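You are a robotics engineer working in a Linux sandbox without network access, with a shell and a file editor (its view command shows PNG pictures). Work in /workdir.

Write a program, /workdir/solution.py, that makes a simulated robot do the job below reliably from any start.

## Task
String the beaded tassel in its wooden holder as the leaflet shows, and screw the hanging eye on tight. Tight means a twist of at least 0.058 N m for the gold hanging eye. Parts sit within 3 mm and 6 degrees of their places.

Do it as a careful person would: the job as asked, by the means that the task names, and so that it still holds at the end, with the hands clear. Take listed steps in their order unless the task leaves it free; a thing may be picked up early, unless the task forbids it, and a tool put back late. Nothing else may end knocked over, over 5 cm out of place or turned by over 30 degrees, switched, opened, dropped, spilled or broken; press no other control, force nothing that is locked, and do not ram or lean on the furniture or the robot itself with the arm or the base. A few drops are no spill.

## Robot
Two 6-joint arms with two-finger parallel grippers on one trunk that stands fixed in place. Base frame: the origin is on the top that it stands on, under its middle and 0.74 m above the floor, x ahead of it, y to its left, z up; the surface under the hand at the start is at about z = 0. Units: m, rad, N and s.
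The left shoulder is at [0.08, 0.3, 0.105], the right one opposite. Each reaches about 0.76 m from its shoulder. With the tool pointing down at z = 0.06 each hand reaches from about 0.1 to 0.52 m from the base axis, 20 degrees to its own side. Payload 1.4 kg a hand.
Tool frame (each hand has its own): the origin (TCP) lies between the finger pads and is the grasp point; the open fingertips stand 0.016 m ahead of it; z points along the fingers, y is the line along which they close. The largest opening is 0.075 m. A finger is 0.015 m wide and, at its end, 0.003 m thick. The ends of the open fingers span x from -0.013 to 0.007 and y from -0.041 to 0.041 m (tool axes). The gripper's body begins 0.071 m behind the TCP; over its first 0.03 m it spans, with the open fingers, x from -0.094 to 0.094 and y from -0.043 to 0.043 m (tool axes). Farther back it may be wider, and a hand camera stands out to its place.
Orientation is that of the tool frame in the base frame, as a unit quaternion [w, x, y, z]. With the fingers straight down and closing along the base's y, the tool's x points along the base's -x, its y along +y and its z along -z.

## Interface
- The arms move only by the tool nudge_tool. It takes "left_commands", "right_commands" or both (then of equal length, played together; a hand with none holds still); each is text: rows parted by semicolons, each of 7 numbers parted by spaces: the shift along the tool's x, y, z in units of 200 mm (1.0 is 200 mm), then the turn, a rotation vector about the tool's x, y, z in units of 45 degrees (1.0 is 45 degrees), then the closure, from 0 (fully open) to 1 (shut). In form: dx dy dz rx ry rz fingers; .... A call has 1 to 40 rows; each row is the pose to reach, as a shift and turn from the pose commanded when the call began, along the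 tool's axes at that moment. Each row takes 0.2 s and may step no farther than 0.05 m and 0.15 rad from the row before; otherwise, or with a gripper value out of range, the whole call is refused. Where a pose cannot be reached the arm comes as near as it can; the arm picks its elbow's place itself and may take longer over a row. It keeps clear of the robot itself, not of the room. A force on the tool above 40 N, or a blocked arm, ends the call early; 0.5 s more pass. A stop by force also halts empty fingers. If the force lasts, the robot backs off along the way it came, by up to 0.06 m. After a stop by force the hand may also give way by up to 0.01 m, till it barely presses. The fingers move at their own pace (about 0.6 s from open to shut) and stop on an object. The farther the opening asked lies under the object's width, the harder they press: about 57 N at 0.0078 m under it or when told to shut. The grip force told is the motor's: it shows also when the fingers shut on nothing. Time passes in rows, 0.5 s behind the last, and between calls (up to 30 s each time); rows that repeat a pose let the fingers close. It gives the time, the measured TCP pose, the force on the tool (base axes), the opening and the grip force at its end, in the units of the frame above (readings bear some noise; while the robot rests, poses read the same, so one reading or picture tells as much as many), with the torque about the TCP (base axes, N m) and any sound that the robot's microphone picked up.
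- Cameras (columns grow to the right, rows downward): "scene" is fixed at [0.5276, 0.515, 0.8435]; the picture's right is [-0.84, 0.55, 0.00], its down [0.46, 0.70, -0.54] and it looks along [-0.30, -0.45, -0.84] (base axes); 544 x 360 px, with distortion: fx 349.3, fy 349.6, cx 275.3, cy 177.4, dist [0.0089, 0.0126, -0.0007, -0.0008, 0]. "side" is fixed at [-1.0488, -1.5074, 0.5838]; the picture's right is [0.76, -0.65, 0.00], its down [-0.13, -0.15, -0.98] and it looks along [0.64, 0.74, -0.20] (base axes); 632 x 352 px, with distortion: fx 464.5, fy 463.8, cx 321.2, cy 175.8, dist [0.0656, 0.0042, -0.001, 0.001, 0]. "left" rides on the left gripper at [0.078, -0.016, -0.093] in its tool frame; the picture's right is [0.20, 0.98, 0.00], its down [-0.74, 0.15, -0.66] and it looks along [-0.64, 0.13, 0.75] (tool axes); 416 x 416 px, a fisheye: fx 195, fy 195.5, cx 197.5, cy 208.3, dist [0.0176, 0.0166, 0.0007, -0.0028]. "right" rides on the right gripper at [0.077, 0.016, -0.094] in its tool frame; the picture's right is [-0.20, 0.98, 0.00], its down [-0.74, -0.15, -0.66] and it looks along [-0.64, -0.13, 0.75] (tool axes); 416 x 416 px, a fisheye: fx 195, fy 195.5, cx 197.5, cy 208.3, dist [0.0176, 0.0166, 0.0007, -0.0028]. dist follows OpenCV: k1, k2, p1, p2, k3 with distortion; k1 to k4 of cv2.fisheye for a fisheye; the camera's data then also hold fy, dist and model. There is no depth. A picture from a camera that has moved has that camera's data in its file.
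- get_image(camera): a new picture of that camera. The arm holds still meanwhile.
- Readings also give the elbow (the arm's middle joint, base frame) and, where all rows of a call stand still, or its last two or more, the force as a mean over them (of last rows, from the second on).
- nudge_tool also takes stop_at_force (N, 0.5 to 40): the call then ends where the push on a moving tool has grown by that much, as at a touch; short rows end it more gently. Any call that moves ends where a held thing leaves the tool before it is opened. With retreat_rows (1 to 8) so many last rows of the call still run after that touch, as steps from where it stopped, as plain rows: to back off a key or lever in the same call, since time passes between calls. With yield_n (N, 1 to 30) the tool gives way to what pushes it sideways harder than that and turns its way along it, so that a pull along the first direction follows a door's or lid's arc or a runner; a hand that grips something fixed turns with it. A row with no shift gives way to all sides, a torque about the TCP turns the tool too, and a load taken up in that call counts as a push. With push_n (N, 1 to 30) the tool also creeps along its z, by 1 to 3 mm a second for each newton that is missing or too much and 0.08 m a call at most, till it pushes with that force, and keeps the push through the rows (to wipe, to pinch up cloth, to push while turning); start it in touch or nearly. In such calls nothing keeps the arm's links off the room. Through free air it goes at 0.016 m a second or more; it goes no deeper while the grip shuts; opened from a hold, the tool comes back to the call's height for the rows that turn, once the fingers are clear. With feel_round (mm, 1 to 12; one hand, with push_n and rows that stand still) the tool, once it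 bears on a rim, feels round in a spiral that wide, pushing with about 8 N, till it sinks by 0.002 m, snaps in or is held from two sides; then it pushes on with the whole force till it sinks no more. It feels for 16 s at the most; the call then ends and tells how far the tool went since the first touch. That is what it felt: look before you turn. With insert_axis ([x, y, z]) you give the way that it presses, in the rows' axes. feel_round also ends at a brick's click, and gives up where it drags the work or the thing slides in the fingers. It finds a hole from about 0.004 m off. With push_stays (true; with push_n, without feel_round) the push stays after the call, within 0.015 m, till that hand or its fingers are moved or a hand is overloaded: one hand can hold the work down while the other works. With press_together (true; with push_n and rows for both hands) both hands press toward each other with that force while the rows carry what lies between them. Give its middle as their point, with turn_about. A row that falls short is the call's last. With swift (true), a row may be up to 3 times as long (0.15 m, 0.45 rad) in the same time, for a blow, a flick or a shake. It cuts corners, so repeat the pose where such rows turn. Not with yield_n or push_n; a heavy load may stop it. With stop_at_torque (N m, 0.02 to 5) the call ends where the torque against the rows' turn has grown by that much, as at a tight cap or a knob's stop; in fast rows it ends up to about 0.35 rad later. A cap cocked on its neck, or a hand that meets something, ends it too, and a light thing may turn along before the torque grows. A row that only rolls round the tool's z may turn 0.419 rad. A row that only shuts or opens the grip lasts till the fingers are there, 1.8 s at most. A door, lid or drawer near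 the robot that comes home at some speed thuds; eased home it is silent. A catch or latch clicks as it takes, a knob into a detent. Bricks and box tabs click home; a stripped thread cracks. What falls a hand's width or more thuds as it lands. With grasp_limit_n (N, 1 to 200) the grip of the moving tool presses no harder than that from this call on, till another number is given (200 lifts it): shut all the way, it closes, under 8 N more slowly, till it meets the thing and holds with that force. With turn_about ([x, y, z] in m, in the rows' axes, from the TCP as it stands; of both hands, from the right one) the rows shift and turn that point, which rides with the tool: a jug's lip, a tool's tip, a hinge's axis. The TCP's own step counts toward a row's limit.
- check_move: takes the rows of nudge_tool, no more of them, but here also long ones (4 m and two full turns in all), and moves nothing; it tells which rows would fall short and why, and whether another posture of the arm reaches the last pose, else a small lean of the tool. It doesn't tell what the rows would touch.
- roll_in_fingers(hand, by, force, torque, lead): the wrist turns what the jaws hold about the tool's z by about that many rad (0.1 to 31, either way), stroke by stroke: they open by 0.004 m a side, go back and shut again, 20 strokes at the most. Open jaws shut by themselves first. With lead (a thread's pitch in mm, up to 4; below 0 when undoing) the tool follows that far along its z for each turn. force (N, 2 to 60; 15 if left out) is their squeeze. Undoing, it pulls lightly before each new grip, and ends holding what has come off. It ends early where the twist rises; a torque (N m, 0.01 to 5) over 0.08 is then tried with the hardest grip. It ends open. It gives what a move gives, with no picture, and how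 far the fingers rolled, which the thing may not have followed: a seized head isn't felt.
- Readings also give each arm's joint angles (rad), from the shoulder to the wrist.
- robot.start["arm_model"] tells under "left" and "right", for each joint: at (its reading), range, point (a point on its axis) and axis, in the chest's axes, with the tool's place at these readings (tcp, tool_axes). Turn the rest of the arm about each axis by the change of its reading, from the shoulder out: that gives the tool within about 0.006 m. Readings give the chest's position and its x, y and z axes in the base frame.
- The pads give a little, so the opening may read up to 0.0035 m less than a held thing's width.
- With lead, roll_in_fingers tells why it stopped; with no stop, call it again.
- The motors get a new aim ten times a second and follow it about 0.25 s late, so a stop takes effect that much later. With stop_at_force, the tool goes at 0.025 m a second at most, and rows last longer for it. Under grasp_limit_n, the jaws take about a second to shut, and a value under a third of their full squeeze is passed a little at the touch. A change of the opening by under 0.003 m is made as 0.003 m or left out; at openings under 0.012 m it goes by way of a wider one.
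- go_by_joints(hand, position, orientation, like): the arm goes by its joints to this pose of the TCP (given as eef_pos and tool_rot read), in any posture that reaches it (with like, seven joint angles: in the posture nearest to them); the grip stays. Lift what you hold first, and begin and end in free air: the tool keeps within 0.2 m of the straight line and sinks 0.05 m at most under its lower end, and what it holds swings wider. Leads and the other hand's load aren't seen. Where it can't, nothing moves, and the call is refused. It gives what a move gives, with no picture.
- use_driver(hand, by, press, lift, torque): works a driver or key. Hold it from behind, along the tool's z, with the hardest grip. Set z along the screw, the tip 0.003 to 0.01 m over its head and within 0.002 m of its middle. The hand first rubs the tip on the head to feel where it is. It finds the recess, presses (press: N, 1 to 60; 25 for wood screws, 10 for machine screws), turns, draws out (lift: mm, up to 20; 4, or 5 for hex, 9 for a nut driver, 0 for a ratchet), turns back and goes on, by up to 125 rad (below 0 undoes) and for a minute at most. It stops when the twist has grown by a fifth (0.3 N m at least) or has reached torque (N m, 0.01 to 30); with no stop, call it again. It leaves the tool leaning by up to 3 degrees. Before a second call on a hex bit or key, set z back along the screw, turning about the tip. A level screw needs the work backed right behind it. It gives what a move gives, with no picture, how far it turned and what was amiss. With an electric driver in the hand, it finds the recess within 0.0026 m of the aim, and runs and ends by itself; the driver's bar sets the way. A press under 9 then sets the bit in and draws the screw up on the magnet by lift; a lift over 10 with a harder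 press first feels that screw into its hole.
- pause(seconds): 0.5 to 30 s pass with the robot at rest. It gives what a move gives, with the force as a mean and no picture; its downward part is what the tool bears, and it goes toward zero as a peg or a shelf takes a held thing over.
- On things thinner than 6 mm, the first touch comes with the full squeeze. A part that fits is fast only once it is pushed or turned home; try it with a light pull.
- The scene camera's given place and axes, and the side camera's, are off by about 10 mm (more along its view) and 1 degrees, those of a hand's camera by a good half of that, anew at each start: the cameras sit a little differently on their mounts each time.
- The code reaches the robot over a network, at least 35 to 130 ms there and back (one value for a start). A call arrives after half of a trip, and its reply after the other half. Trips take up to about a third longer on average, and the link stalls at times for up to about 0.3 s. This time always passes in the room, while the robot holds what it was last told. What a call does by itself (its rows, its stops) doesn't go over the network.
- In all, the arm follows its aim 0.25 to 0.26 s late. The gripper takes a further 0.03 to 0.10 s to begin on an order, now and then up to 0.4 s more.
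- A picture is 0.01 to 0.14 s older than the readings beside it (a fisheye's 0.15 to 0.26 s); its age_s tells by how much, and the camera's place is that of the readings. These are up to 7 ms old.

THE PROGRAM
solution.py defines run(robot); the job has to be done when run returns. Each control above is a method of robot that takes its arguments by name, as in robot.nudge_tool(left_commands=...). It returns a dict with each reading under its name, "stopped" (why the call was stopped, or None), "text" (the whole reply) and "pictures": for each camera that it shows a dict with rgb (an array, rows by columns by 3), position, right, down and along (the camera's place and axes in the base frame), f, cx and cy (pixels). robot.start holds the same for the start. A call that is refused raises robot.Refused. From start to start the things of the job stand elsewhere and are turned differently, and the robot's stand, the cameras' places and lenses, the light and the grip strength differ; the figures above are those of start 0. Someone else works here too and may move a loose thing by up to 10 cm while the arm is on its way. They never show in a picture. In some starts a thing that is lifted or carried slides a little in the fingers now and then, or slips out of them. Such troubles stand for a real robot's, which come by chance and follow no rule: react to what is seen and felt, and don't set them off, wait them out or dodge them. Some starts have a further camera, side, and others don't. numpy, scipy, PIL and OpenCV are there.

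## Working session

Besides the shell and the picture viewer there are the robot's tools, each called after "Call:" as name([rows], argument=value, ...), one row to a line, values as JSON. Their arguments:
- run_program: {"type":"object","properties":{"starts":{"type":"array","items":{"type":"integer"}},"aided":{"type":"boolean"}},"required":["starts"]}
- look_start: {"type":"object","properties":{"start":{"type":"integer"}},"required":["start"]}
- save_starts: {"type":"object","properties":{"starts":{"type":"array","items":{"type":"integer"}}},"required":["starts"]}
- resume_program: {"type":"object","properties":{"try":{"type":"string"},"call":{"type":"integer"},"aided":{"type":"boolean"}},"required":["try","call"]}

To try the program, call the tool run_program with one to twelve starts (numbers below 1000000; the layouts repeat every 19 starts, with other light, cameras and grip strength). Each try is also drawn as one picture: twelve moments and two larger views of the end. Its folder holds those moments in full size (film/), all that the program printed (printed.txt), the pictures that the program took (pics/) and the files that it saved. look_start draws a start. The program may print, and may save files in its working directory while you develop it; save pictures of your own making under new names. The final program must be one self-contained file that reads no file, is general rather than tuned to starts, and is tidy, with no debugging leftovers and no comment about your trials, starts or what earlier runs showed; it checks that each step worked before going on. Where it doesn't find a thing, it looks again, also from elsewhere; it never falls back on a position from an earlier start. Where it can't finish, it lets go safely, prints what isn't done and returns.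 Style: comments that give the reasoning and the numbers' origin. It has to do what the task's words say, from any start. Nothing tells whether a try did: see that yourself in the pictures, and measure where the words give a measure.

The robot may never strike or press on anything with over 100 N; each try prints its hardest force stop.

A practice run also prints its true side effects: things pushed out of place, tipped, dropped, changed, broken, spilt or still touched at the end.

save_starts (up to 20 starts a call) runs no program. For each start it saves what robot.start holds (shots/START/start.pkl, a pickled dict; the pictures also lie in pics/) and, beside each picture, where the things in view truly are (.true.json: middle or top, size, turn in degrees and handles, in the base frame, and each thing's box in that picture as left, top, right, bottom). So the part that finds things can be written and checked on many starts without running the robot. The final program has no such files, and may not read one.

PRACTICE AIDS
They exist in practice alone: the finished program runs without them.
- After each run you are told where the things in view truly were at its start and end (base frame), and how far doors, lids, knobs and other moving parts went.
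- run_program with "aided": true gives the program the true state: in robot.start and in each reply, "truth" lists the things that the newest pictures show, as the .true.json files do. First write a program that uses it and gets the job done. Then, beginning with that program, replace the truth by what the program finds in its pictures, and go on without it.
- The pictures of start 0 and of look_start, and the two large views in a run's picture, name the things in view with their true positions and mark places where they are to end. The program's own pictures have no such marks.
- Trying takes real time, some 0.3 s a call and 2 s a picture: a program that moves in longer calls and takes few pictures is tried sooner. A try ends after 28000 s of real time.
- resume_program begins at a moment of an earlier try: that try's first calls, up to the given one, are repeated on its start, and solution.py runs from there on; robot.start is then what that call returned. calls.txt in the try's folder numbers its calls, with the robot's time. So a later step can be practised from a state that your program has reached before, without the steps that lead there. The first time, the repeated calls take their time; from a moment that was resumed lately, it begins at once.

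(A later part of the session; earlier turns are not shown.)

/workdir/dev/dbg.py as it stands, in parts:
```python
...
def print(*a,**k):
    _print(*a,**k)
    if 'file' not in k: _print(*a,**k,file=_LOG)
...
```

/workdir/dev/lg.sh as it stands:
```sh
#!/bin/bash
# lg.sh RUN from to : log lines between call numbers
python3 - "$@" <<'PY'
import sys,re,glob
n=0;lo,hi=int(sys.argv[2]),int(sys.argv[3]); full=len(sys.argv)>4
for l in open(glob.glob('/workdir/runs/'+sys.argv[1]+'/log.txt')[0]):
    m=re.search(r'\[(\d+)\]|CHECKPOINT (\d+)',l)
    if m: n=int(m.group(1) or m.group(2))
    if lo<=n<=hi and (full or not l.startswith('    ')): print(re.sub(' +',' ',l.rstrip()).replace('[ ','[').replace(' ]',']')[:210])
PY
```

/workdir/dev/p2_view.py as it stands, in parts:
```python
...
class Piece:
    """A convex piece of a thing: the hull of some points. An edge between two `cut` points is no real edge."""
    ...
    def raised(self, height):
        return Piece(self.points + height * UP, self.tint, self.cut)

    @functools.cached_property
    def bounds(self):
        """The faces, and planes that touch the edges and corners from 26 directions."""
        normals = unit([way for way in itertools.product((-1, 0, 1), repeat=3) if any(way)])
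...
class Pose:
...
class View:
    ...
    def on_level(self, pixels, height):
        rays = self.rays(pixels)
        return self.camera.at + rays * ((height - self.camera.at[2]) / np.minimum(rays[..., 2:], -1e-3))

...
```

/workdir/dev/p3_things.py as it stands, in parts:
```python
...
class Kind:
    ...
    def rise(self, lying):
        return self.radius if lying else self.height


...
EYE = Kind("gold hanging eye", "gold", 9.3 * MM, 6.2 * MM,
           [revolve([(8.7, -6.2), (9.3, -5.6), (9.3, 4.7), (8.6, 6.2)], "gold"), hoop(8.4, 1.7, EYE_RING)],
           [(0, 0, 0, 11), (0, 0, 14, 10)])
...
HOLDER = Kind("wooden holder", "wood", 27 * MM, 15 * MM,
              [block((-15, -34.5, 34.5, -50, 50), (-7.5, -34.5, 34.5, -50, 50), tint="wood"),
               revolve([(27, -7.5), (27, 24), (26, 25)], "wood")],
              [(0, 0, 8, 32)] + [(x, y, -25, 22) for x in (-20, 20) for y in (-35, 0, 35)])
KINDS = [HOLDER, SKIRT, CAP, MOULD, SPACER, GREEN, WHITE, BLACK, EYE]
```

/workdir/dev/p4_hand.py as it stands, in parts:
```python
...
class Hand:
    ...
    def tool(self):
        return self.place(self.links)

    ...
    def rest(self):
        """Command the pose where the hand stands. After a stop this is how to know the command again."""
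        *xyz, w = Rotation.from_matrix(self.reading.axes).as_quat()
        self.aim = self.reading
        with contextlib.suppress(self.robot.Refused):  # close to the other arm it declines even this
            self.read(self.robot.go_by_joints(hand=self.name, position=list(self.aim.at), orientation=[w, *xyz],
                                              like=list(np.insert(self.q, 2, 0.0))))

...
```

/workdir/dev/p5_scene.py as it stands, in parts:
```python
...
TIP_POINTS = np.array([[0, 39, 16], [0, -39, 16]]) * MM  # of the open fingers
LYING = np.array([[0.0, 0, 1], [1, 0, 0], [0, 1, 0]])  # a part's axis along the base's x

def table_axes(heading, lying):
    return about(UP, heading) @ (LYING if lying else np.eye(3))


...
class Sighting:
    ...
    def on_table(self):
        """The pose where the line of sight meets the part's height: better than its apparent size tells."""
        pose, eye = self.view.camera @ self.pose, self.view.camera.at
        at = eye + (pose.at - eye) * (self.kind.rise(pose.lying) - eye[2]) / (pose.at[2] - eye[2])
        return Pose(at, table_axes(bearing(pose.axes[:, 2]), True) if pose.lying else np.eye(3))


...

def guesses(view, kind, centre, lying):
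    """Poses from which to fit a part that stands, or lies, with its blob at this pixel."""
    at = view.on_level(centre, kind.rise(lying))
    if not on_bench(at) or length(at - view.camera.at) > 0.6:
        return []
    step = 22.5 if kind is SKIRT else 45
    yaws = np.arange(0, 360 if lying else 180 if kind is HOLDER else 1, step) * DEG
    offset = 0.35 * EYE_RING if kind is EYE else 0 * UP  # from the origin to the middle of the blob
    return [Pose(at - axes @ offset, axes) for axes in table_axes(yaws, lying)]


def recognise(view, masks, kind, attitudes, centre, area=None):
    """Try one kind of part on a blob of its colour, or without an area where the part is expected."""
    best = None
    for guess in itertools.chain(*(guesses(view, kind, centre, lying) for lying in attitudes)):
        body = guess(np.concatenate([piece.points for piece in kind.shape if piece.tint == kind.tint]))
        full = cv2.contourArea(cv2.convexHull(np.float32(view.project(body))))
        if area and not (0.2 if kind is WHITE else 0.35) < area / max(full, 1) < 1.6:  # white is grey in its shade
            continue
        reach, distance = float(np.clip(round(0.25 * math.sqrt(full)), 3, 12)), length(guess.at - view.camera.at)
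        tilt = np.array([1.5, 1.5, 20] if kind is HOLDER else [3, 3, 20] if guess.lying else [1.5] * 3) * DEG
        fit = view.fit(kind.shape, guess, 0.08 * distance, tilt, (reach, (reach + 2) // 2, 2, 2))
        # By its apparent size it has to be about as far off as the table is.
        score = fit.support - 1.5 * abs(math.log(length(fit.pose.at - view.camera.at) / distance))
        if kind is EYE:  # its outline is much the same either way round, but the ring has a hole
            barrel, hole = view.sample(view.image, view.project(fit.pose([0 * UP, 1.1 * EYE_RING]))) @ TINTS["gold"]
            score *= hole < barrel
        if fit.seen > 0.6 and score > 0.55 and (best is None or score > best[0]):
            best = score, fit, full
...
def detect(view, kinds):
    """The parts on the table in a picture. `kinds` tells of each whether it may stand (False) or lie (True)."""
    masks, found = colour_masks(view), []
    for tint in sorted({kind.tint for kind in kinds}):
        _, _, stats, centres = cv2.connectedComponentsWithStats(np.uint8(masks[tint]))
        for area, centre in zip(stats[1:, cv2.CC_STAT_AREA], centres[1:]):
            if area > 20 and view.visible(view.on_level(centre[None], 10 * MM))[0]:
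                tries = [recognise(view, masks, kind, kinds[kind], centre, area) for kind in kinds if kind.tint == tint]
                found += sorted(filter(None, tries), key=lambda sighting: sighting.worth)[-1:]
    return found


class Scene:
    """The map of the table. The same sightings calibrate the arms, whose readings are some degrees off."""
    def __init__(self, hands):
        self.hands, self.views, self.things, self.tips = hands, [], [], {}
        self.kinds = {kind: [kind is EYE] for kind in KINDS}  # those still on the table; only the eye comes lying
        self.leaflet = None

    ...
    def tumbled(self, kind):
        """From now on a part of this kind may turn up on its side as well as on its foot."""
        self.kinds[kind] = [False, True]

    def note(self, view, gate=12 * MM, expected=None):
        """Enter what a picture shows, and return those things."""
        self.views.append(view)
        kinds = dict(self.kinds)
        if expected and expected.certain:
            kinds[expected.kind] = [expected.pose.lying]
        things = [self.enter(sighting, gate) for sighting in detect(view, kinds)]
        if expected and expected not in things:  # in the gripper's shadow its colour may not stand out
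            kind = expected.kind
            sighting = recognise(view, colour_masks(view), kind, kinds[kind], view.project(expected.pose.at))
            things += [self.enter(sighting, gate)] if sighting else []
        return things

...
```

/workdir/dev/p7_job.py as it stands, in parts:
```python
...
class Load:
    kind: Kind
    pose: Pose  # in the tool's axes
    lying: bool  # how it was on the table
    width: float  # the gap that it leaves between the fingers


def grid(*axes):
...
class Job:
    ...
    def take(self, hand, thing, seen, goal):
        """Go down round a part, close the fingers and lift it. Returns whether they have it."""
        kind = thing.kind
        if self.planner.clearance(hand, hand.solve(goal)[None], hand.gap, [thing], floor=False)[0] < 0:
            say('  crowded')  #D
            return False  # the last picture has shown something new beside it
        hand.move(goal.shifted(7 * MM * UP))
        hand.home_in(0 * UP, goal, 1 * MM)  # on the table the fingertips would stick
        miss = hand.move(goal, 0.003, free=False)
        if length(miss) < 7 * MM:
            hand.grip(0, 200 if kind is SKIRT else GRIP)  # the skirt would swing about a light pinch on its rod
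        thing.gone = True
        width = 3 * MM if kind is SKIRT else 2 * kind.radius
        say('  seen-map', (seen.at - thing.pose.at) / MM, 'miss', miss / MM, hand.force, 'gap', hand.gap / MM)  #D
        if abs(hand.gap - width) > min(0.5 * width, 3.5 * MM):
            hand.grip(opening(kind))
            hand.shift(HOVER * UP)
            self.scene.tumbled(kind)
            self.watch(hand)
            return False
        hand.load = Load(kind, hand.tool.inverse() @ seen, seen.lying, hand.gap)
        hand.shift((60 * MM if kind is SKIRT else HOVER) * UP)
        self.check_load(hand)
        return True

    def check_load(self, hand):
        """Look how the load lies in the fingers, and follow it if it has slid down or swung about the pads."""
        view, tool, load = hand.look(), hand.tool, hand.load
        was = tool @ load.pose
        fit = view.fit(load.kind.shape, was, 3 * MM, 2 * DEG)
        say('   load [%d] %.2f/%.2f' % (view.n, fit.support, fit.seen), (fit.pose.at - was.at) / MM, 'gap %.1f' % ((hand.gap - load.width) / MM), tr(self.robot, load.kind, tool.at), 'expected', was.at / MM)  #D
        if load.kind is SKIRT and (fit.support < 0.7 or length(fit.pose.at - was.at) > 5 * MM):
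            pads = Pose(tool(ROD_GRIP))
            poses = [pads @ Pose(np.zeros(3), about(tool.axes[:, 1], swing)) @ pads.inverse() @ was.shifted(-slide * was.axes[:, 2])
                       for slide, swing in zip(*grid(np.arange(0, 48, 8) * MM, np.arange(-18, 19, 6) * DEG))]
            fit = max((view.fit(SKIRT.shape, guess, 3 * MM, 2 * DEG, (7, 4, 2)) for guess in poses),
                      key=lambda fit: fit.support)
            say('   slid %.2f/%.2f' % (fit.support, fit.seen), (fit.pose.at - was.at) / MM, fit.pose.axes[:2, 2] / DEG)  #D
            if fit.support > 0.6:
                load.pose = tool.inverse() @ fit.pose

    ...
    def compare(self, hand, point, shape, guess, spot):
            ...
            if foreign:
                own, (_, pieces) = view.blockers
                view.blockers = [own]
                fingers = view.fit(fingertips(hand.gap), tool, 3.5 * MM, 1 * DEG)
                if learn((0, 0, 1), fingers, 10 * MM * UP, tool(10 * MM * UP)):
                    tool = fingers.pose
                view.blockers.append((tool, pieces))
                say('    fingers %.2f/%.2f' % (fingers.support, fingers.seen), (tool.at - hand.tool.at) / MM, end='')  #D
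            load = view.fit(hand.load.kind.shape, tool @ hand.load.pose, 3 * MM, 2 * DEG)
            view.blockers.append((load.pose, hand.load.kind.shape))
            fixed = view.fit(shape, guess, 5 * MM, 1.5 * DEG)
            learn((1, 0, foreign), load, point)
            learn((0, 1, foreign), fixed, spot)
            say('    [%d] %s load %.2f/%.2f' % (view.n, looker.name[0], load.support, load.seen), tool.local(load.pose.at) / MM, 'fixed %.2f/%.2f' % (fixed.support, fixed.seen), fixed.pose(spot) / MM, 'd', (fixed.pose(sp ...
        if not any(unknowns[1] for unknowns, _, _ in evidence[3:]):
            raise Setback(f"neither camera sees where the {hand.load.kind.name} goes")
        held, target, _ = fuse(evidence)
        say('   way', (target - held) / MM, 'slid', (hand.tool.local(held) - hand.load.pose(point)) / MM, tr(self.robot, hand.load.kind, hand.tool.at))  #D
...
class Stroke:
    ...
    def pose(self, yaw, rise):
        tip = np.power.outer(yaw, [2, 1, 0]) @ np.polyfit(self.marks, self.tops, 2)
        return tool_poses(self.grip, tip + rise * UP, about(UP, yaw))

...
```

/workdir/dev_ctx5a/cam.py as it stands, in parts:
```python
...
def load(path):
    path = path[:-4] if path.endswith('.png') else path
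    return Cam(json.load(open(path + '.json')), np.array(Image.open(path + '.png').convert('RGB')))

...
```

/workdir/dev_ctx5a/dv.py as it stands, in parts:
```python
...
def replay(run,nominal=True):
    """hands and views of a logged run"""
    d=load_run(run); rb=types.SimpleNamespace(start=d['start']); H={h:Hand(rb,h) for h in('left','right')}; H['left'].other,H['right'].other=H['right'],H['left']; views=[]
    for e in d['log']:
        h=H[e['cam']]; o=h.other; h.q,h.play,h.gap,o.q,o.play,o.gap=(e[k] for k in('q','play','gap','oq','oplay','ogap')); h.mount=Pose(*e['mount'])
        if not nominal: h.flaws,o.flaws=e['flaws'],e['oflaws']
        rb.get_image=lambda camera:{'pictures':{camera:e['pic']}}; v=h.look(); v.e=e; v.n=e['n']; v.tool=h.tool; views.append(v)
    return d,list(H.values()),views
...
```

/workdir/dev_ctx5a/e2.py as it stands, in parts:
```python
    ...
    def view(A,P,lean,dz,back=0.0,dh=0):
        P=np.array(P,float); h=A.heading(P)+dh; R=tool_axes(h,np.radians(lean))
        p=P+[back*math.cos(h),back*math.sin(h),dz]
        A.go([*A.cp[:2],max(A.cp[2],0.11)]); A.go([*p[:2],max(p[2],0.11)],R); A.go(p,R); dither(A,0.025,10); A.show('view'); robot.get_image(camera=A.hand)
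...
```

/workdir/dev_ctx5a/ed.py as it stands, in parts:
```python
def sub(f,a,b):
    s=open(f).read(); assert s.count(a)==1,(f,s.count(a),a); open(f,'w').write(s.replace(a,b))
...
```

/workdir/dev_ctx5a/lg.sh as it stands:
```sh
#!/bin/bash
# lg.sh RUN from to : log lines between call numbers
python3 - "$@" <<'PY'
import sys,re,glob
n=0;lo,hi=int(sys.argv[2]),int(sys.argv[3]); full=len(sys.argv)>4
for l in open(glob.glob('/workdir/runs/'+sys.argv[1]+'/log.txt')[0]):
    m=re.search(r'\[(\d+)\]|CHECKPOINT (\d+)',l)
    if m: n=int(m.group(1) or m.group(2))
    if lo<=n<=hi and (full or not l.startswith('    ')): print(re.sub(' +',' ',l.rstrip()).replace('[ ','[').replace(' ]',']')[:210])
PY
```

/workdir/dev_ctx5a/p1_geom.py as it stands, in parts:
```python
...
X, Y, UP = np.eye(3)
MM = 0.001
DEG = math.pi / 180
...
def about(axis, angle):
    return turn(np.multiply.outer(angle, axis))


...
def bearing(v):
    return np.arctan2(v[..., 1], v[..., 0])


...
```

```bash
cd /workdir/dev; cat > /tmp/e.py <<'E'
from ed import *
f='p2_view.py'
sub(f,'''        return Piece(self.points + height * UP, self.tint, self.cut)
''','''        return Piece(self.points + height * UP, self.tint, self.cut)

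    def spun(self, angle):
        return Piece(self.points @ about(UP, angle).T, self.tint, self.cut)
''')
f='p5_scene.py'
sub(f,'''def guesses(view, kind, centre, lying):
    """Poses from which to fit a part that stands, or lies, with its blob at this pixel."""
    at = view.on_level(centre, kind.rise(lying))''','''def guesses(view, kind, centre, rest):
    """Poses from which to fit a part that rests so, with its blob at this pixel."""
    lying = rest.lying
    at = view.on_level(centre, kind.rise(lying))''')
sub(f,"180 if kind is HOLDER else 1","180 if kind in (HOLDER, EYE) else 1")
sub(f,"for axes in table_axes(yaws, lying)]","for axes in about(UP, yaws) @ rest.axes]")
sub(f,"def recognise(view, masks, kind, attitudes, centre, area=None):","def recognise(view, masks, kind, rests, centre, area=None):")
sub(f,"(guesses(view, kind, centre, lying) for lying in attitudes)","(guesses(view, kind, centre, rest) for rest in rests)")
sub(f,"[1.5, 1.5, 20] if kind is HOLDER else [3, 3, 20] if guess.lying else [1.5] * 3","[3, 3, 20] if guess.lying else [1.5, 1.5, 20] if kind in (HOLDER, EYE) else [1.5] * 3")
sub(f,"`kinds` tells of each whether it may stand (False) or lie (True).","`kinds` tells of each the ways in which it may rest.")
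sub(f,"self.kinds = {kind: [kind is EYE] for kind in KINDS}  # those still on the table; only the eye comes lying",
      "self.kinds = {kind: [LYING if kind is EYE else UPRIGHT] for kind in KINDS}  # those still on the table")
sub(f,"        self.kinds[kind] = [False, True]\n","""        self.kinds[kind] = [UPRIGHT, LYING]
        if kind is EYE:  # its ring stops it from rolling only at 65 degrees
            self.kinds[kind] += [LYING @ Pose(0 * UP, about(UP, roll * DEG)) for roll in (-45, 45)]
""")
sub(f,"kinds[expected.kind] = [expected.pose.lying]","kinds[expected.kind] = [rest for rest in kinds[expected.kind] if rest.lying == expected.pose.lying]")
sub(f,"LYING = np.array([[0.0, 0, 1], [1, 0, 0], [0, 1, 0]])  # a part's axis along the base's x","UPRIGHT = Pose(0 * UP)\nLYING = Pose(0 * UP, np.array([[0.0, 0, 1], [1, 0, 0], [0, 1, 0]]))  # a part's axis along the base's x")
sub(f,"@ (LYING if lying else np.eye(3))","@ (LYING if lying else UPRIGHT).axes")
sub(f,"return Pose(at, table_axes(bearing(pose.axes[:, 2]), True) if pose.lying else np.eye(3))","return Pose(at, table_axes(bearing(pose.axes[:, 2 if pose.lying else 0]), pose.lying))")
f='p7_job.py'
sub(f,"    width: float  # the gap that it leaves between the fingers\n","    width: float  # the gap that it leaves between the fingers\n    shape: list\n")
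sub(f,"seen.lying, hand.gap)","seen.lying, hand.gap, kind.shape)")
sub(f,"        fit = view.fit(load.kind.shape, was, 3 * MM, 2 * DEG)\n","""        if load.kind is EYE:  # its ring may face any way
            load.shape = max(([piece.spun(spin * DEG) for piece in EYE.shape] for spin in range(0, 180, 12)),
                             key=lambda shape: view.fit(shape, was, 3 * MM, 2 * DEG).support)
        fit = view.fit(load.shape, was, 3 * MM, 2 * DEG)
""")
sub(f,"view.fit(hand.load.kind.shape, tool @","view.fit(hand.load.shape, tool @")
sub(f,"(load.pose, hand.load.kind.shape)","(load.pose, hand.load.shape)")
E
PYTHONPATH=.:$PYTHONPATH python3 /tmp/e.py && ./dev.sh; cat > t_x.py <<'E'
from dv import *
d,H,V=replay('040_start6',False)
sc=Scene(H); sc.tumbled(EYE)
for v in V:
    if v.n in (435,441,447):
        t=time.time(); S=detect(v,{EYE:sc.kinds[EYE]}); print(v.n,[(s.worth,s.on_table().at*1e3,s.on_table().lying,bearing(s.on_table().axes[:,0])/DEG) for s in S],time.time()-t)
    if v.n in (456,460):
        t=[t for t in v.e['truth'] or [] if 'eye' in t['name']][0]
        h=v.hand
        was=Pose(np.array({456:[152.89,-142.14,52.98],460:[313.68,154.55,215.71]}[v.n])*MM,about(UP,bearing(np.cross(v.tool.axes[:,1],UP))))
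        print([round(v.fit([p.spun(s*DEG) for p in EYE.shape],was,3*MM,2*DEG).support,2) for s in range(0,180,12)])
E
python3 t_x.py
```

```text
435 [(np.float64(0.2858403289794661), array([ 150.51, -135.81,    6.2 ]), np.False_, np.float64(10.84210211940427))] 0.6051025390625
441 [(np.float64(0.8661999381327155), array([ 152.93, -135.61,    6.2 ]), np.False_, np.float64(22.923331407266996))] 0.1564483642578125
447 [(np.float64(0.84723838541981), array([ 153.25, -134.58,    6.2 ]), np.False_, np.float64(-158.01641047062398))] 0.15752792358398438
[np.float64(0.45), np.float64(0.5), np.float64(0.5), np.float64(0.57), np.float64(0.6), np.float64(0.77), np.float64(0.96), np.float64(0.96), np.float64(1.0), np.float64(1.0), np.float64(1.0), np.float64(0.87), np.float64(0.61), np.float64(0.51), np.float64(0.49)]
[np.float64(0.41), np.float64(0.4), np.float64(0.42), np.float64(0.56), np.float64(0.59), np.float64(0.73), np.float64(0.89), np.float64(0.85), np.float64(0.88), np.float64(0.89), np.float64(0.89), np.float64(0.78), np.float64(0.56), np.float64(0.45), np.float64(0.42)]
```

Call:
run_program(starts=[6,7,8,9,10,11,12,13,14,15,16,17], aided=true)

```text
start 6: the program ran to its end; ended at 899 s after 641 calls; force stops 0; side effects: none; picture: runs/041_start6/film.png
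truly, at the start (base frame, m): red tassel skirt middle [0.368, -0.008, 0.099], turned 8.0 degrees; gold bell cap middle [0.088, 0.069, 0.008], turned -179.0 degrees; red cord mould middle [0.326, -0.122, 0.012], turned 7.0 degrees; gold spacer ring middle [0.247, 0.178, 0.005], turned -180.0 degrees; green bead middle [0.401, 0.125, 0.011], turned 27.0 degrees; gold spacer ring middle [0.432, 0.438, 0.005], turned 158.0 degrees; white bead middle [0.484, -0.02, 0.009], turned 43.0 degrees; black bead middle [0.263, 0.073, 0.008], turned -79.0 degrees; gold hanging eye middle [0.178, -0.162, 0.009], turned 66.0 degrees; beaded tassel leaflet middle [0.582, 0.284, 0.133], turned -88.0 degrees
truly, at the end (base frame, m): red tassel skirt middle [0.318, 0.15, 0.107], turned 40.0 degrees; gold bell cap middle [0.318, 0.15, 0.094], turned -142.0 degrees; red cord mould middle [0.318, 0.15, 0.114], turned 38.0 degrees; gold spacer ring middle [0.318, 0.15, 0.13], turned 173.0 degrees; green bead middle [0.319, 0.151, 0.145], turned 37.0 degrees; gold spacer ring middle [0.319, 0.15, 0.16], turned 130.0 degrees; white bead middle [0.318, 0.15, 0.174], turned 71.0 degrees; black bead middle [0.318, 0.15, 0.19], turned 122.0 degrees; gold hanging eye middle [0.318, 0.15, 0.214], turned 87.0 degrees; beaded tassel leaflet middle [0.582, 0.284, 0.133], turned -88.0 degrees
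ALL DONE

start 7: the program ran to its end; ended at 1249 s after 1162 calls; force stops 0; side effects: tassel china is still touched; picture: runs/041_start7/film.png
truly, at the start (base frame, m): red tassel skirt middle [0.23, -0.105, 0.099], turned -152.0 degrees; gold bell cap middle [0.315, -0.356, 0.008], turned -17.0 degrees; red cord mould middle [0.177, -0.232, 0.012], turned 102.0 degrees; gold spacer ring middle [0.08, -0.005, 0.005], turned 126.0 degrees; green bead middle [0.276, 0.205, 0.011], turned 73.0 degrees; gold spacer ring middle [0.155, -0.02, 0.005], turned -76.0 degrees; white bead middle [0.429, -0.096, 0.009], turned -9.0 degrees; black bead middle [0.482, 0.258, 0.008], turned 174.0 degrees; gold hanging eye middle [0.27, -0.217, 0.009], turned 93.0 degrees; beaded tassel leaflet middle [0.598, -0.037, 0.133], turned -91.0 degrees
truly, at the end (base frame, m): red tassel skirt middle [0.268, 0.0, 0.107], turned -150.0 degrees; gold bell cap middle [0.268, 0.001, 0.094], turned 42.0 degrees; red cord mould middle [0.268, 0.001, 0.114], turned 99.0 degrees; gold spacer ring middle [0.267, 0.0, 0.16], turned 25.0 degrees; green bead middle [0.268, 0.001, 0.145], turned 128.0 degrees; gold spacer ring middle [0.268, 0.001, 0.13], turned -91.0 degrees; white bead middle [0.275, 0.0, 0.242], turned 22.0 degrees; black bead middle [0.482, 0.258, 0.008], turned 174.0 degrees; gold hanging eye middle [0.27, -0.217, 0.009], turned 93.0 degrees; beaded tassel leaflet middle [0.598, -0.037, 0.133], turned -91.0 degrees
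SETBACK [439] the gold spacer ring could not be taken
SETBACK [630] the gold spacer ring could not be taken
SETBACK [792] the gold spacer ring could not be taken
SETBACK [963] the white bead missed the rod
SETBACK [1018] the white bead missed the rod
SETBACK [1075] the white bead missed the rod
SETBACK [1102] the white bead missed the rod
SETBACK [1158] the white bead missed the rod
GAVE UP

start 8: the program ran to its end; ended at 966 s after 764 calls; force stops 0; side effects: none; picture: runs/041_start8/film.png
truly, at the start (base frame, m): red tassel skirt middle [0.299, 0.393, 0.099], turned 120.0 degrees; gold bell cap middle [0.238, 0.279, 0.008], turned -16.0 degrees; red cord mould middle [0.303, 0.29, 0.012], turned -121.0 degrees; gold spacer ring middle [0.237, 0.036, 0.005], turned 97.0 degrees; green bead middle [0.393, 0.342, 0.011], turned 144.0 degrees; gold spacer ring middle [0.282, 0.454, 0.005], turned 69.0 degrees; white bead middle [0.107, 0.18, 0.009], turned -49.0 degrees; black bead middle [0.393, 0.063, 0.008], turned -9.0 degrees; gold hanging eye middle [0.321, 0.012, 0.009], turned -57.0 degrees; beaded tassel leaflet middle [0.579, 0.09, 0.133], turned -95.0 degrees
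truly, at the end (base frame, m): red tassel skirt middle [0.317, 0.15, 0.107], turned 59.0 degrees; gold bell cap middle [0.317, 0.151, 0.094], turned -72.0 degrees; red cord mould middle [0.317, 0.15, 0.114], turned -180.0 degrees; gold spacer ring middle [0.317, 0.15, 0.16], turned 119.0 degrees; green bead middle [0.316, 0.15, 0.145], turned 92.0 degrees; gold spacer ring middle [0.317, 0.15, 0.13], turned -17.0 degrees; white bead middle [0.317, 0.149, 0.174], turned -24.0 degrees; black bead middle [0.317, 0.149, 0.19], turned -178.0 degrees; gold hanging eye middle [0.317, 0.15, 0.214], turned -22.0 degrees; beaded tassel leaflet middle [0.579, 0.09, 0.133], turned -95.0 degrees
ALL DONE

start 9: the program ran to its end; ended at 546 s after 453 calls; force stops 0; side effects: tassel jade is still touched; picture: runs/041_start9/film.png
truly, at the start (base frame, m): red tassel skirt middle [0.336, 0.253, 0.099], turned 128.0 degrees; gold bell cap middle [0.423, -0.055, 0.008], turned -23.0 degrees; red cord mould middle [0.121, -0.052, 0.012], turned 97.0 degrees; gold spacer ring middle [0.335, -0.007, 0.005], turned -27.0 degrees; green bead middle [0.348, -0.176, 0.011], turned 125.0 degrees; gold spacer ring middle [0.279, 0.138, 0.005], turned -160.0 degrees; white bead middle [0.342, -0.238, 0.009], turned 113.0 degrees; black bead middle [0.207, 0.02, 0.008], turned 28.0 degrees; gold hanging eye middle [0.291, -0.244, 0.009], turned -55.0 degrees; beaded tassel leaflet middle [0.58, -0.117, 0.133], turned -85.0 degrees
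truly, at the end (base frame, m): red tassel skirt middle [0.267, -0.1, 0.107], turned 81.0 degrees; gold bell cap middle [0.268, -0.1, 0.094], turned -25.0 degrees; red cord mould middle [0.268, -0.1, 0.114], turned 65.0 degrees; gold spacer ring middle [0.268, -0.1, 0.131], turned -11.0 degrees; green bead middle [0.269, -0.1, 0.146], turned 142.0 degrees; gold spacer ring middle [0.268, -0.1, 0.161], turned -175.0 degrees; white bead middle [0.268, -0.101, 0.174], turned 144.0 degrees; gold hanging eye middle [0.201, 0.013, 0.009], turned 30.0 degrees; beaded tassel leaflet middle [0.58, -0.117, 0.133], turned -85.0 degrees
SETBACK [401] the left arm stopped: it fell short
SETBACK [413] the left arm stopped: it fell short
SETBACK [425] the left arm stopped: it fell short
SETBACK [437] the left arm stopped: it fell short
SETBACK [449] the left arm stopped: it fell short
GAVE UP

start 10: the program ran to its end; ended at 972 s after 745 calls; force stops 0; side effects: none; picture: runs/041_start10/film.png
truly, at the start (base frame, m): red tassel skirt middle [0.08, -0.023, 0.099], turned 85.0 degrees; gold bell cap middle [0.399, -0.024, 0.008], turned -17.0 degrees; red cord mould middle [0.336, -0.236, 0.012], turned 163.0 degrees; gold spacer ring middle [0.199, -0.197, 0.005], turned 86.0 degrees; green bead middle [0.297, 0.221, 0.011], turned 159.0 degrees; gold spacer ring middle [0.276, 0.155, 0.005], turned -41.0 degrees; white bead middle [0.197, -0.125, 0.009], turned 27.0 degrees; black bead middle [0.41, 0.316, 0.008], turned 159.0 degrees; gold hanging eye middle [0.488, -0.274, 0.009], turned 83.0 degrees; beaded tassel leaflet middle [0.635, -0.107, 0.133], turned -88.0 degrees
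truly, at the end (base frame, m): red tassel skirt middle [0.317, 0.0, 0.107], turned 107.0 degrees; gold bell cap middle [0.318, 0.0, 0.094], turned -46.0 degrees; red cord mould middle [0.318, 0.0, 0.114], turned -156.0 degrees; gold spacer ring middle [0.318, 0.0, 0.13], turned 100.0 degrees; green bead middle [0.318, 0.001, 0.145], turned 119.0 degrees; gold spacer ring middle [0.318, 0.001, 0.16], turned -60.0 degrees; white bead middle [0.317, 0.001, 0.174], turned 38.0 degrees; black bead middle [0.318, 0.001, 0.19], turned 100.0 degrees; gold hanging eye middle [0.317, 0.0, 0.214], turned 52.0 degrees
ALL DONE

start 11: the program ran to its end; ended at 960 s after 736 calls; force stops 0; side effects: none; picture: runs/041_start11/film.png
truly, at the start (base frame, m): red tassel skirt middle [0.207, -0.054, 0.099], turned -50.0 degrees; gold bell cap middle [0.372, 0.111, 0.008], turned 14.0 degrees; red cord mould middle [0.296, 0.12, 0.012], turned 41.0 degrees; gold spacer ring middle [0.424, -0.234, 0.005], turned -116.0 degrees; green bead middle [0.22, 0.002, 0.011], turned 174.0 degrees; gold spacer ring middle [0.1, 0.01, 0.005], turned 142.0 degrees; white bead middle [0.421, 0.013, 0.009], turned -50.0 degrees; black bead middle [0.312, 0.303, 0.008], turned 95.0 degrees; gold hanging eye middle [0.453, -0.164, 0.009], turned -7.0 degrees; beaded tassel leaflet middle [0.641, -0.05, 0.133], turned -90.0 degrees
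truly, at the end (base frame, m): red tassel skirt middle [0.317, -0.05, 0.107], turned -65.0 degrees; gold bell cap middle [0.317, -0.051, 0.094], turned -9.0 degrees; red cord mould middle [0.317, -0.05, 0.114], turned 3.0 degrees; gold spacer ring middle [0.317, -0.051, 0.16], turned -96.0 degrees; green bead middle [0.317, -0.051, 0.145], turned 142.0 degrees; gold spacer ring middle [0.317, -0.051, 0.13], turned -117.0 degrees; white bead middle [0.317, -0.051, 0.174], turned -79.0 degrees; black bead middle [0.317, -0.05, 0.19], turned 34.0 degrees; gold hanging eye middle [0.317, -0.05, 0.214], turned 77.0 degrees
ALL DONE

start 12: the program ran to its end; ended at 1036 s after 800 calls; force stops 0; side effects: none; picture: runs/041_start12/film.png
truly, at the start (base frame, m): red tassel skirt middle [0.368, 0.339, 0.099], turned -4.0 degrees; gold bell cap middle [0.329, 0.186, 0.008], turned -153.0 degrees; red cord mould middle [0.259, -0.297, 0.012], turned 35.0 degrees; gold spacer ring middle [0.133, 0.136, 0.005], turned -42.0 degrees; green bead middle [0.355, -0.097, 0.011], turned 61.0 degrees; gold spacer ring middle [0.239, 0.155, 0.005], turned 128.0 degrees; white bead middle [0.382, -0.007, 0.009], turned 63.0 degrees; black bead middle [0.172, 0.273, 0.008], turned 156.0 degrees; gold hanging eye middle [0.289, -0.17, 0.009], turned -99.0 degrees; beaded tassel leaflet middle [0.581, -0.011, 0.133], turned -71.0 degrees
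truly, at the end (base frame, m): red tassel skirt middle [0.318, 0.05, 0.107], turned -62.0 degrees; gold bell cap middle [0.318, 0.05, 0.094], turned 176.0 degrees; red cord mould middle [0.318, 0.05, 0.114], turned 99.0 degrees; gold spacer ring middle [0.318, 0.05, 0.16], turned -79.0 degrees; green bead middle [0.318, 0.05, 0.145], turned 64.0 degrees; gold spacer ring middle [0.318, 0.05, 0.13], turned 119.0 degrees; white bead middle [0.318, 0.05, 0.174], turned -19.0 degrees; black bead middle [0.318, 0.05, 0.19], turned 16.0 degrees; gold hanging eye middle [0.318, 0.05, 0.214], turned -23.0 degrees
SETBACK [315] the white bead missed the rod
ALL DONE

start 13: the program ran to its end; ended at 979 s after 743 calls; force stops 0; side effects: none; picture: runs/041_start13/film.png
truly, at the start (base frame, m): red tassel skirt middle [0.313, 0.385, 0.099], turned 164.0 degrees; gold bell cap middle [0.227, 0.246, 0.008], turned 11.0 degrees; red cord mould middle [0.387, -0.032, 0.012], turned -158.0 degrees; gold spacer ring middle [0.083, -0.096, 0.005], turned 37.0 degrees; green bead middle [0.201, 0.173, 0.011], turned -91.0 degrees; gold spacer ring middle [0.358, 0.303, 0.005], turned -137.0 degrees; white bead middle [0.231, 0.055, 0.009], turned -47.0 degrees; black bead middle [0.317, 0.164, 0.008], turned 76.0 degrees; gold hanging eye middle [0.338, -0.126, 0.009], turned -158.0 degrees; beaded tassel leaflet middle [0.561, 0.161, 0.133], turned -91.0 degrees
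truly, at the end (base frame, m): red tassel skirt middle [0.318, 0.05, 0.107], turned 95.0 degrees; gold bell cap middle [0.318, 0.05, 0.094], turned -56.0 degrees; red cord mould middle [0.318, 0.05, 0.114], turned -161.0 degrees; gold spacer ring middle [0.318, 0.049, 0.16], turned 88.0 degrees; green bead middle [0.318, 0.049, 0.145], turned -58.0 degrees; gold spacer ring middle [0.318, 0.05, 0.13], turned 176.0 degrees; white bead middle [0.318, 0.049, 0.174], turned -34.0 degrees; black bead middle [0.317, 0.049, 0.19], turned 52.0 degrees; gold hanging eye middle [0.318, 0.05, 0.214], turned 59.0 degrees; beaded tassel leaflet middle [0.561, 0.161, 0.133], turned -91.0 degrees
   [245] STOP stopped in row 6 (right hand): the held thing left the tool; the commanded pose is now the measured one
SETBACK [246] the green bead slipped out of the right hand
ALL DONE

start 14: the program ran to its end; ended at 1000 s after 825 calls; force stops 0; side effects: none; picture: runs/041_start14/film.png
truly, at the start (base frame, m): red tassel skirt middle [0.407, -0.216, 0.099], turned -144.0 degrees; gold bell cap middle [0.284, -0.205, 0.008], turned -17.0 degrees; red cord mould middle [0.403, 0.108, 0.012], turned -16.0 degrees; gold spacer ring middle [0.149, -0.231, 0.005], turned -36.0 degrees; green bead middle [0.184, 0.134, 0.011], turned -12.0 degrees; gold spacer ring middle [0.26, 0.25, 0.005], turned 50.0 degrees; white bead middle [0.271, 0.152, 0.009], turned 103.0 degrees; black bead middle [0.402, 0.175, 0.008], turned -35.0 degrees; gold hanging eye middle [0.311, -0.084, 0.009], turned -95.0 degrees; beaded tassel leaflet middle [0.591, 0.14, 0.133], turned -83.0 degrees
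truly, at the end (base frame, m): red tassel skirt middle [0.317, 0.05, 0.107], turned -106.0 degrees; gold bell cap middle [0.318, 0.05, 0.094], turned 12.0 degrees; red cord mould middle [0.318, 0.05, 0.114], turned -30.0 degrees; gold spacer ring middle [0.318, 0.05, 0.16], turned 63.0 degrees; green bead middle [0.318, 0.05, 0.145], turned -23.0 degrees; gold spacer ring middle [0.318, 0.05, 0.13], turned 6.0 degrees; white bead middle [0.318, 0.05, 0.174], turned 8.0 degrees; black bead middle [0.317, 0.05, 0.19], turned -174.0 degrees; gold hanging eye middle [0.318, 0.05, 0.214], turned -21.0 degrees; beaded tassel leaflet middle [0.591, 0.14, 0.133], turned -83.0 degrees
ALL DONE

start 15: the program ran to its end; ended at 859 s after 683 calls; force stops 0; side effects: none; picture: runs/041_start15/film.png
truly, at the start (base frame, m): red tassel skirt middle [0.321, 0.201, 0.099], turned -10.0 degrees; gold bell cap middle [0.246, 0.15, 0.008], turned 111.0 degrees; red cord mould middle [0.357, 0.026, 0.012], turned 160.0 degrees; gold spacer ring middle [0.258, -0.216, 0.005], turned -61.0 degrees; green bead middle [0.175, 0.19, 0.011], turned 65.0 degrees; gold spacer ring middle [0.235, 0.33, 0.005], turned 40.0 degrees; white bead middle [0.22, -0.045, 0.009], turned 37.0 degrees; black bead middle [0.412, 0.015, 0.008], turned -99.0 degrees; gold hanging eye middle [0.298, -0.09, 0.009], turned 85.0 degrees; beaded tassel leaflet middle [0.583, -0.035, 0.133], turned -87.0 degrees
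truly, at the end (base frame, m): red tassel skirt middle [0.267, 0.05, 0.107], turned -27.0 degrees; gold bell cap middle [0.267, 0.05, 0.094], turned 122.0 degrees; red cord mould middle [0.267, 0.051, 0.114], turned 174.0 degrees; gold spacer ring middle [0.266, 0.05, 0.16], turned -27.0 degrees; green bead middle [0.267, 0.05, 0.145], turned 73.0 degrees; gold spacer ring middle [0.267, 0.05, 0.13], turned -26.0 degrees; white bead middle [0.267, 0.051, 0.174], turned 55.0 degrees; black bead middle [0.267, 0.051, 0.19], turned -94.0 degrees; gold hanging eye middle [0.267, 0.05, 0.214], turned 98.0 degrees; beaded tassel leaflet middle [0.583, -0.035, 0.133], turned -87.0 degrees
ALL DONE

start 16: the program ran to its end; ended at 963 s after 742 calls; force stops 0; side effects: none; picture: runs/041_start16/film.png
truly, at the start (base frame, m): red tassel skirt middle [0.203, -0.117, 0.099], turned -79.0 degrees; gold bell cap middle [0.42, -0.228, 0.008], turned 75.0 degrees; red cord mould middle [0.118, 0.022, 0.012], turned 76.0 degrees; gold spacer ring middle [0.476, -0.302, 0.005], turned 22.0 degrees; green bead middle [0.196, 0.098, 0.011], turned 18.0 degrees; gold spacer ring middle [0.347, -0.009, 0.005], turned 158.0 degrees; white bead middle [0.337, -0.071, 0.009], turned 124.0 degrees; black bead middle [0.266, 0.185, 0.008], turned -40.0 degrees; gold hanging eye middle [0.18, -0.043, 0.009], turned -52.0 degrees; beaded tassel leaflet middle [0.587, 0.032, 0.133], turned -91.0 degrees
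truly, at the end (base frame, m): red tassel skirt middle [0.268, 0.0, 0.107], turned -94.0 degrees; gold bell cap middle [0.268, -0.001, 0.094], turned 101.0 degrees; red cord mould middle [0.268, 0.0, 0.114], turned 91.0 degrees; gold spacer ring middle [0.268, 0.0, 0.13], turned 56.0 degrees; green bead middle [0.268, 0.0, 0.145], turned 2.0 degrees; gold spacer ring middle [0.268, 0.0, 0.16], turned 114.0 degrees; white bead middle [0.268, 0.0, 0.174], turned 119.0 degrees; black bead middle [0.268, 0.0, 0.19], turned -82.0 degrees; gold hanging eye middle [0.268, 0.0, 0.214], turned -45.0 degrees
ALL DONE

start 17: the program ran to its end; ended at 908 s after 723 calls; force stops 0; side effects: none; picture: runs/041_start17/film.png
truly, at the start (base frame, m): red tassel skirt middle [0.247, 0.072, 0.099], turned 12.0 degrees; gold bell cap middle [0.294, -0.35, 0.008], turned 93.0 degrees; red cord mould middle [0.431, -0.044, 0.012], turned -147.0 degrees; gold spacer ring middle [0.403, -0.103, 0.005], turned 135.0 degrees; green bead middle [0.232, -0.065, 0.011], turned -161.0 degrees; gold spacer ring middle [0.292, 0.229, 0.005], turned 9.0 degrees; white bead middle [0.239, -0.237, 0.009], turned 126.0 degrees; black bead middle [0.327, 0.076, 0.008], turned 101.0 degrees; gold hanging eye middle [0.141, -0.175, 0.009], turned -162.0 degrees; beaded tassel leaflet middle [0.595, 0.024, 0.133], turned -83.0 degrees
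truly, at the end (base frame, m): red tassel skirt middle [0.317, -0.05, 0.107], turned -17.0 degrees; gold bell cap middle [0.317, -0.051, 0.094], turned 137.0 degrees; red cord mould middle [0.317, -0.05, 0.114], turned -141.0 degrees; gold spacer ring middle [0.317, -0.05, 0.13], turned 154.0 degrees; green bead middle [0.317, -0.05, 0.145], turned -144.0 degrees; gold spacer ring middle [0.317, -0.05, 0.16], turned -32.0 degrees; white bead middle [0.317, -0.05, 0.174], turned 139.0 degrees; black bead middle [0.316, -0.05, 0.19], turned 61.0 degrees; gold hanging eye middle [0.317, -0.05, 0.214], turned 72.0 degrees
ALL DONE
```

```bash
cd /workdir/dev; ./lg.sh 041_start9 330 415 | cut -c1-200; grep OBJ ../runs/041_start9/log.txt | cut -c1-330; echo; ./lg.sh 041_start7 230 445 | cut -c1-170 | head -60
```

```text
 load [343] 1.00/0.57 [0.66 0.95 -0.71] gap 0.0 TRUE [0.207, 0.019, 0.051] tilt 0 yaw 29.0 expected [211.58 20.98 51.42]
 load [347] 1.00/0.57 [0.64 0.46 -0.5] gap 0.0 TRUE [0.266, -0.101, 0.227] tilt 0 yaw 9.0 expected [272.15 -100.45 226.47]
 watcher -60 55 0.09 across 1.00
 way [1.8 1.35 -14.09] slid [-0.19 0.07 0.04] TRUE [0.265, -0.102, 0.226] tilt 0 yaw 9.0
 way [-0.74 0.16 -6.92] slid [-0.12 0.03 -0.08] TRUE [0.268, -0.101, 0.22] tilt 1 yaw 9.0
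 way [-0.22 -0.75 13.64] slid [0.05 -0. -0.29] TRUE [0.269, -0.1, 0.2] tilt 1 yaw 9.0
 inserted [-0.89 -0.74 2.05] [1. 2.4 3.] [-0.22 -0.75 13.64]
 inspect [365] l black_bead 0.90/1.00 last 0.96/1.00 neg 0.17/1.00 [-1.25 0.77 -3.24] [1.05 -2.02] TRUE [0.267, -0.1, 0.19] tilt 0 yaw 10.0
 inspect [366] r black_bead 0.83/1.00 last 0.94/1.00 neg 0.04/1.00 [0.51 -0.4 -0.46] [0.6 -0.41] TRUE [0.267, -0.1, 0.19] tilt 0 yaw 10.0
CHECKPOINT 366 t=445
gold hanging eye right cost 10.12 heading 37 lean -10 [304.77 -237.76 9.3] lying
 seen-map [-1.02 0.07 0.] miss [-0.46 0.82 0.87] [1.7 0.7 0.4] gap 18.1
 load [382] 0.86/0.68 [-0.02 -0.99 1.7] gap 0.0 TRUE [0.292, -0.245, 0.054] tilt 90 yaw -53.0 expected [304.71 -237.04 53.29]
 relay [0.2 0.02 0.01] -59.99999999999999 0.8124280163575384
gold hanging eye left cost 0.19 heading -60 lean -5 [200. 20. 9.3] lying
SETBACK [401] the left arm stopped: it fell short
gold hanging eye left cost 0.19 heading -60 lean -5 [200.3 22.3 9.3] lying
SETBACK [413] the left arm stopped: it fell short
gold hanging eye left cost 0.19 heading -60 lean -5 [199.98 22.89 9.3] lying
    [48] OBJECTION right hand would fall short: row 8, 9, 10, 11, 12 (row 8: the arm would meet the other arm; short by 0.013 m and 0.035 rad; another posture of the arm reaches the last pose)

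 load [234] 1.00/0.74 [-1.19 -2.03 -3.33] gap 0.0 TRUE [0.275, 0.204, 0.054] tilt 1 yaw 73.0 expected [269.43 207.82 54.05]
 load [238] 0.96/0.72 [-1.44 -1.46 -3.5] gap 0.0 TRUE [0.265, -0.002, 0.226] tilt 1 yaw 63.0 expected [260.5 -0.09 228.84]
 watcher -50 55 0.09 across 0.98
 way [1.69 3.22 -10.28] slid [2.68 0.42 3.43] TRUE [0.265, -0.003, 0.226] tilt 1 yaw 63.0
 way [-0.52 0.51 -8.66] slid [2.73 0.4 3.42] TRUE [0.268, 0.0, 0.223] tilt 1 yaw 64.0
 way [-0.47 0.28 12.81] slid [2.91 0.48 2.82] TRUE [0.268, 0.0, 0.204] tilt 1 yaw 64.0
 inserted [-0.52 -0.4 0.5] [2.1 1.2 2.2] [-0.47 0.28 12.81]
 inspect [255] l green_bead 0.89/1.00 last 0.90/1.00 neg 0.21/1.00 [2.24 1.75 -0.31] [1.58 -0.1] TRUE [0.267, 0.0, 0.146] tilt 0 yaw 64.0
 inspect [256] r green_bead 0.90/1.00 last 0.94/1.00 neg 0.18/1.00 [-1.54 -1.28 0.04] [1.02 0.23] TRUE [0.267, 0.0, 0.146] tilt 0 yaw 64.0
CHECKPOINT 256 t=312
gold spacer ring right cost 1.53 heading 170 lean 40 [71.44 -2.71 4.5]
 seen-map [-1.08 -0.57 0.] miss [-2.33 -3.42 -24.81] [1.6 0.7 0.6] gap 41.300000000000004
gold spacer ring left cost 1.03 heading 10 lean -15 [69.15 -6.29 4.5] ?
 examined upright 0.7589926336168563 TRUE [0.08, -0.005, 0.005] tilt 0 yaw 126.0
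gold spacer ring right cost 1.48 heading 170 lean 35 [73.27 -4.12 4.5]
 no route right 0 0
gold spacer ring right cost 1.48 heading 160 lean 40 [73.27 -4.12 4.5]
 seen-map [-0.04 0.66 0.] miss [-2.16 -2.46 -30.01] [1.5 2.7 0.5] gap 41.300000000000004
gold spacer ring left cost 0.84 heading 10 lean -15 [70.95 -5.37 4.5] ?
 examined upright 0.845279947758422 TRUE [0.08, -0.005, 0.005] tilt 0 yaw 126.0
gold spacer ring right cost 1.45 heading 170 lean 35 [73.65 -3.84 4.5]
 no route right 0 0
gold spacer ring right cost 1.48 heading 160 lean 40 [73.65 -3.84 4.5]
 seen-map [-0.36 0.62 -0.] miss [-2.78 -3.17 -31.] [2.1 2.3 0.5] gap 41.300000000000004
gold spacer ring left cost 0.80 heading 10 lean -15 [71.78 -5.28 4.5] ?
 examined upright 0.838745107822059 TRUE [0.08, -0.005, 0.005] tilt 0 yaw 126.0
gold spacer ring right cost 1.46 heading 170 lean 35 [73.62 -3.35 4.5]
 no route right 0 0
gold spacer ring right cost 1.49 heading 160 lean 40 [73.62 -3.35 4.5]
 seen-map [-0.07 0.33 0.] miss [-3.11 -3.71 -31.87] [1.2 2.4 1.] gap 41.300000000000004
gold spacer ring left cost 0.82 heading 10 lean -15 [71.15 -5.19 4.5] ?
 examined upright 0.8395356374655784 TRUE [0.08, -0.005, 0.005] tilt 0 yaw 126.0
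SETBACK [439] the gold spacer ring could not be taken
gold spacer ring right cost 1.49 heading 170 lean 35 [73.29 -3.99 4.5]
 no route right 0 0
gold spacer ring right cost 1.49 heading 160 lean 40 [73.29 -3.99 4.5]
 seen-map [1.32 0.02 0.] miss [-10.2 -3.2 0.11] [2.7 2.1 1.8] gap 41.0
gold spacer ring left cost 0.80 heading 10 lean -15 [73.06 -5.17 4.5] ?
 examined upright 0.7922007207900292 TRUE [0.08, -0.005, 0.005] tilt 0 yaw 126.0
gold spacer ring right cost 1.40 heading 170 lean 35 [74.09 -4.32 4.5]
 no route right 0 0
gold spacer ring right cost 1.49 heading 160 lean 40 [74.09 -4.32 4.5]
 seen-map [0.17 1.47 0.] miss [-8.23 0.04 1.16] [1.8 0.8 3.5] gap 41.0
gold spacer ring left cost 0.80 heading 10 lean -15 [72.94 -4.62 4.5] ?
 examined upright 0.8481013994034589 TRUE [0.08, -0.005, 0.005] tilt 0 yaw 126.0
gold spacer ring right cost 1.48 heading 160 lean 40 [73.02 -3.18 4.5]
 seen-map [1.82 0.21 0.] miss [-8.61 -1.33 0.51] [3.1 1.3 3.6] gap 41.0
gold spacer ring left cost 0.80 heading 10 lean -15 [72.71 -5.05 4.5] ?
 examined upright 0.8506623340477192 TRUE [0.08, -0.005, 0.005] tilt 0 yaw 126.0
gold spacer ring right cost 1.42 heading 170 lean 35 [73.97 -3.93 4.5]
 no route right 0 0
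gold spacer ring right cost 1.49 heading 160 lean 40 [73.97 -3.93 4.5]
 seen-map [0.41 0.41 0.] miss [-8.43 0.04 0.93] [0.9 1.7 3.] gap 41.0
gold spacer ring left cost 0.80 heading 10 lean -15 [72.68 -5.44 4.5] ?
 examined upright 0.8513160736576786 TRUE [0.08, -0.005, 0.005] tilt 0 yaw 126.0
```

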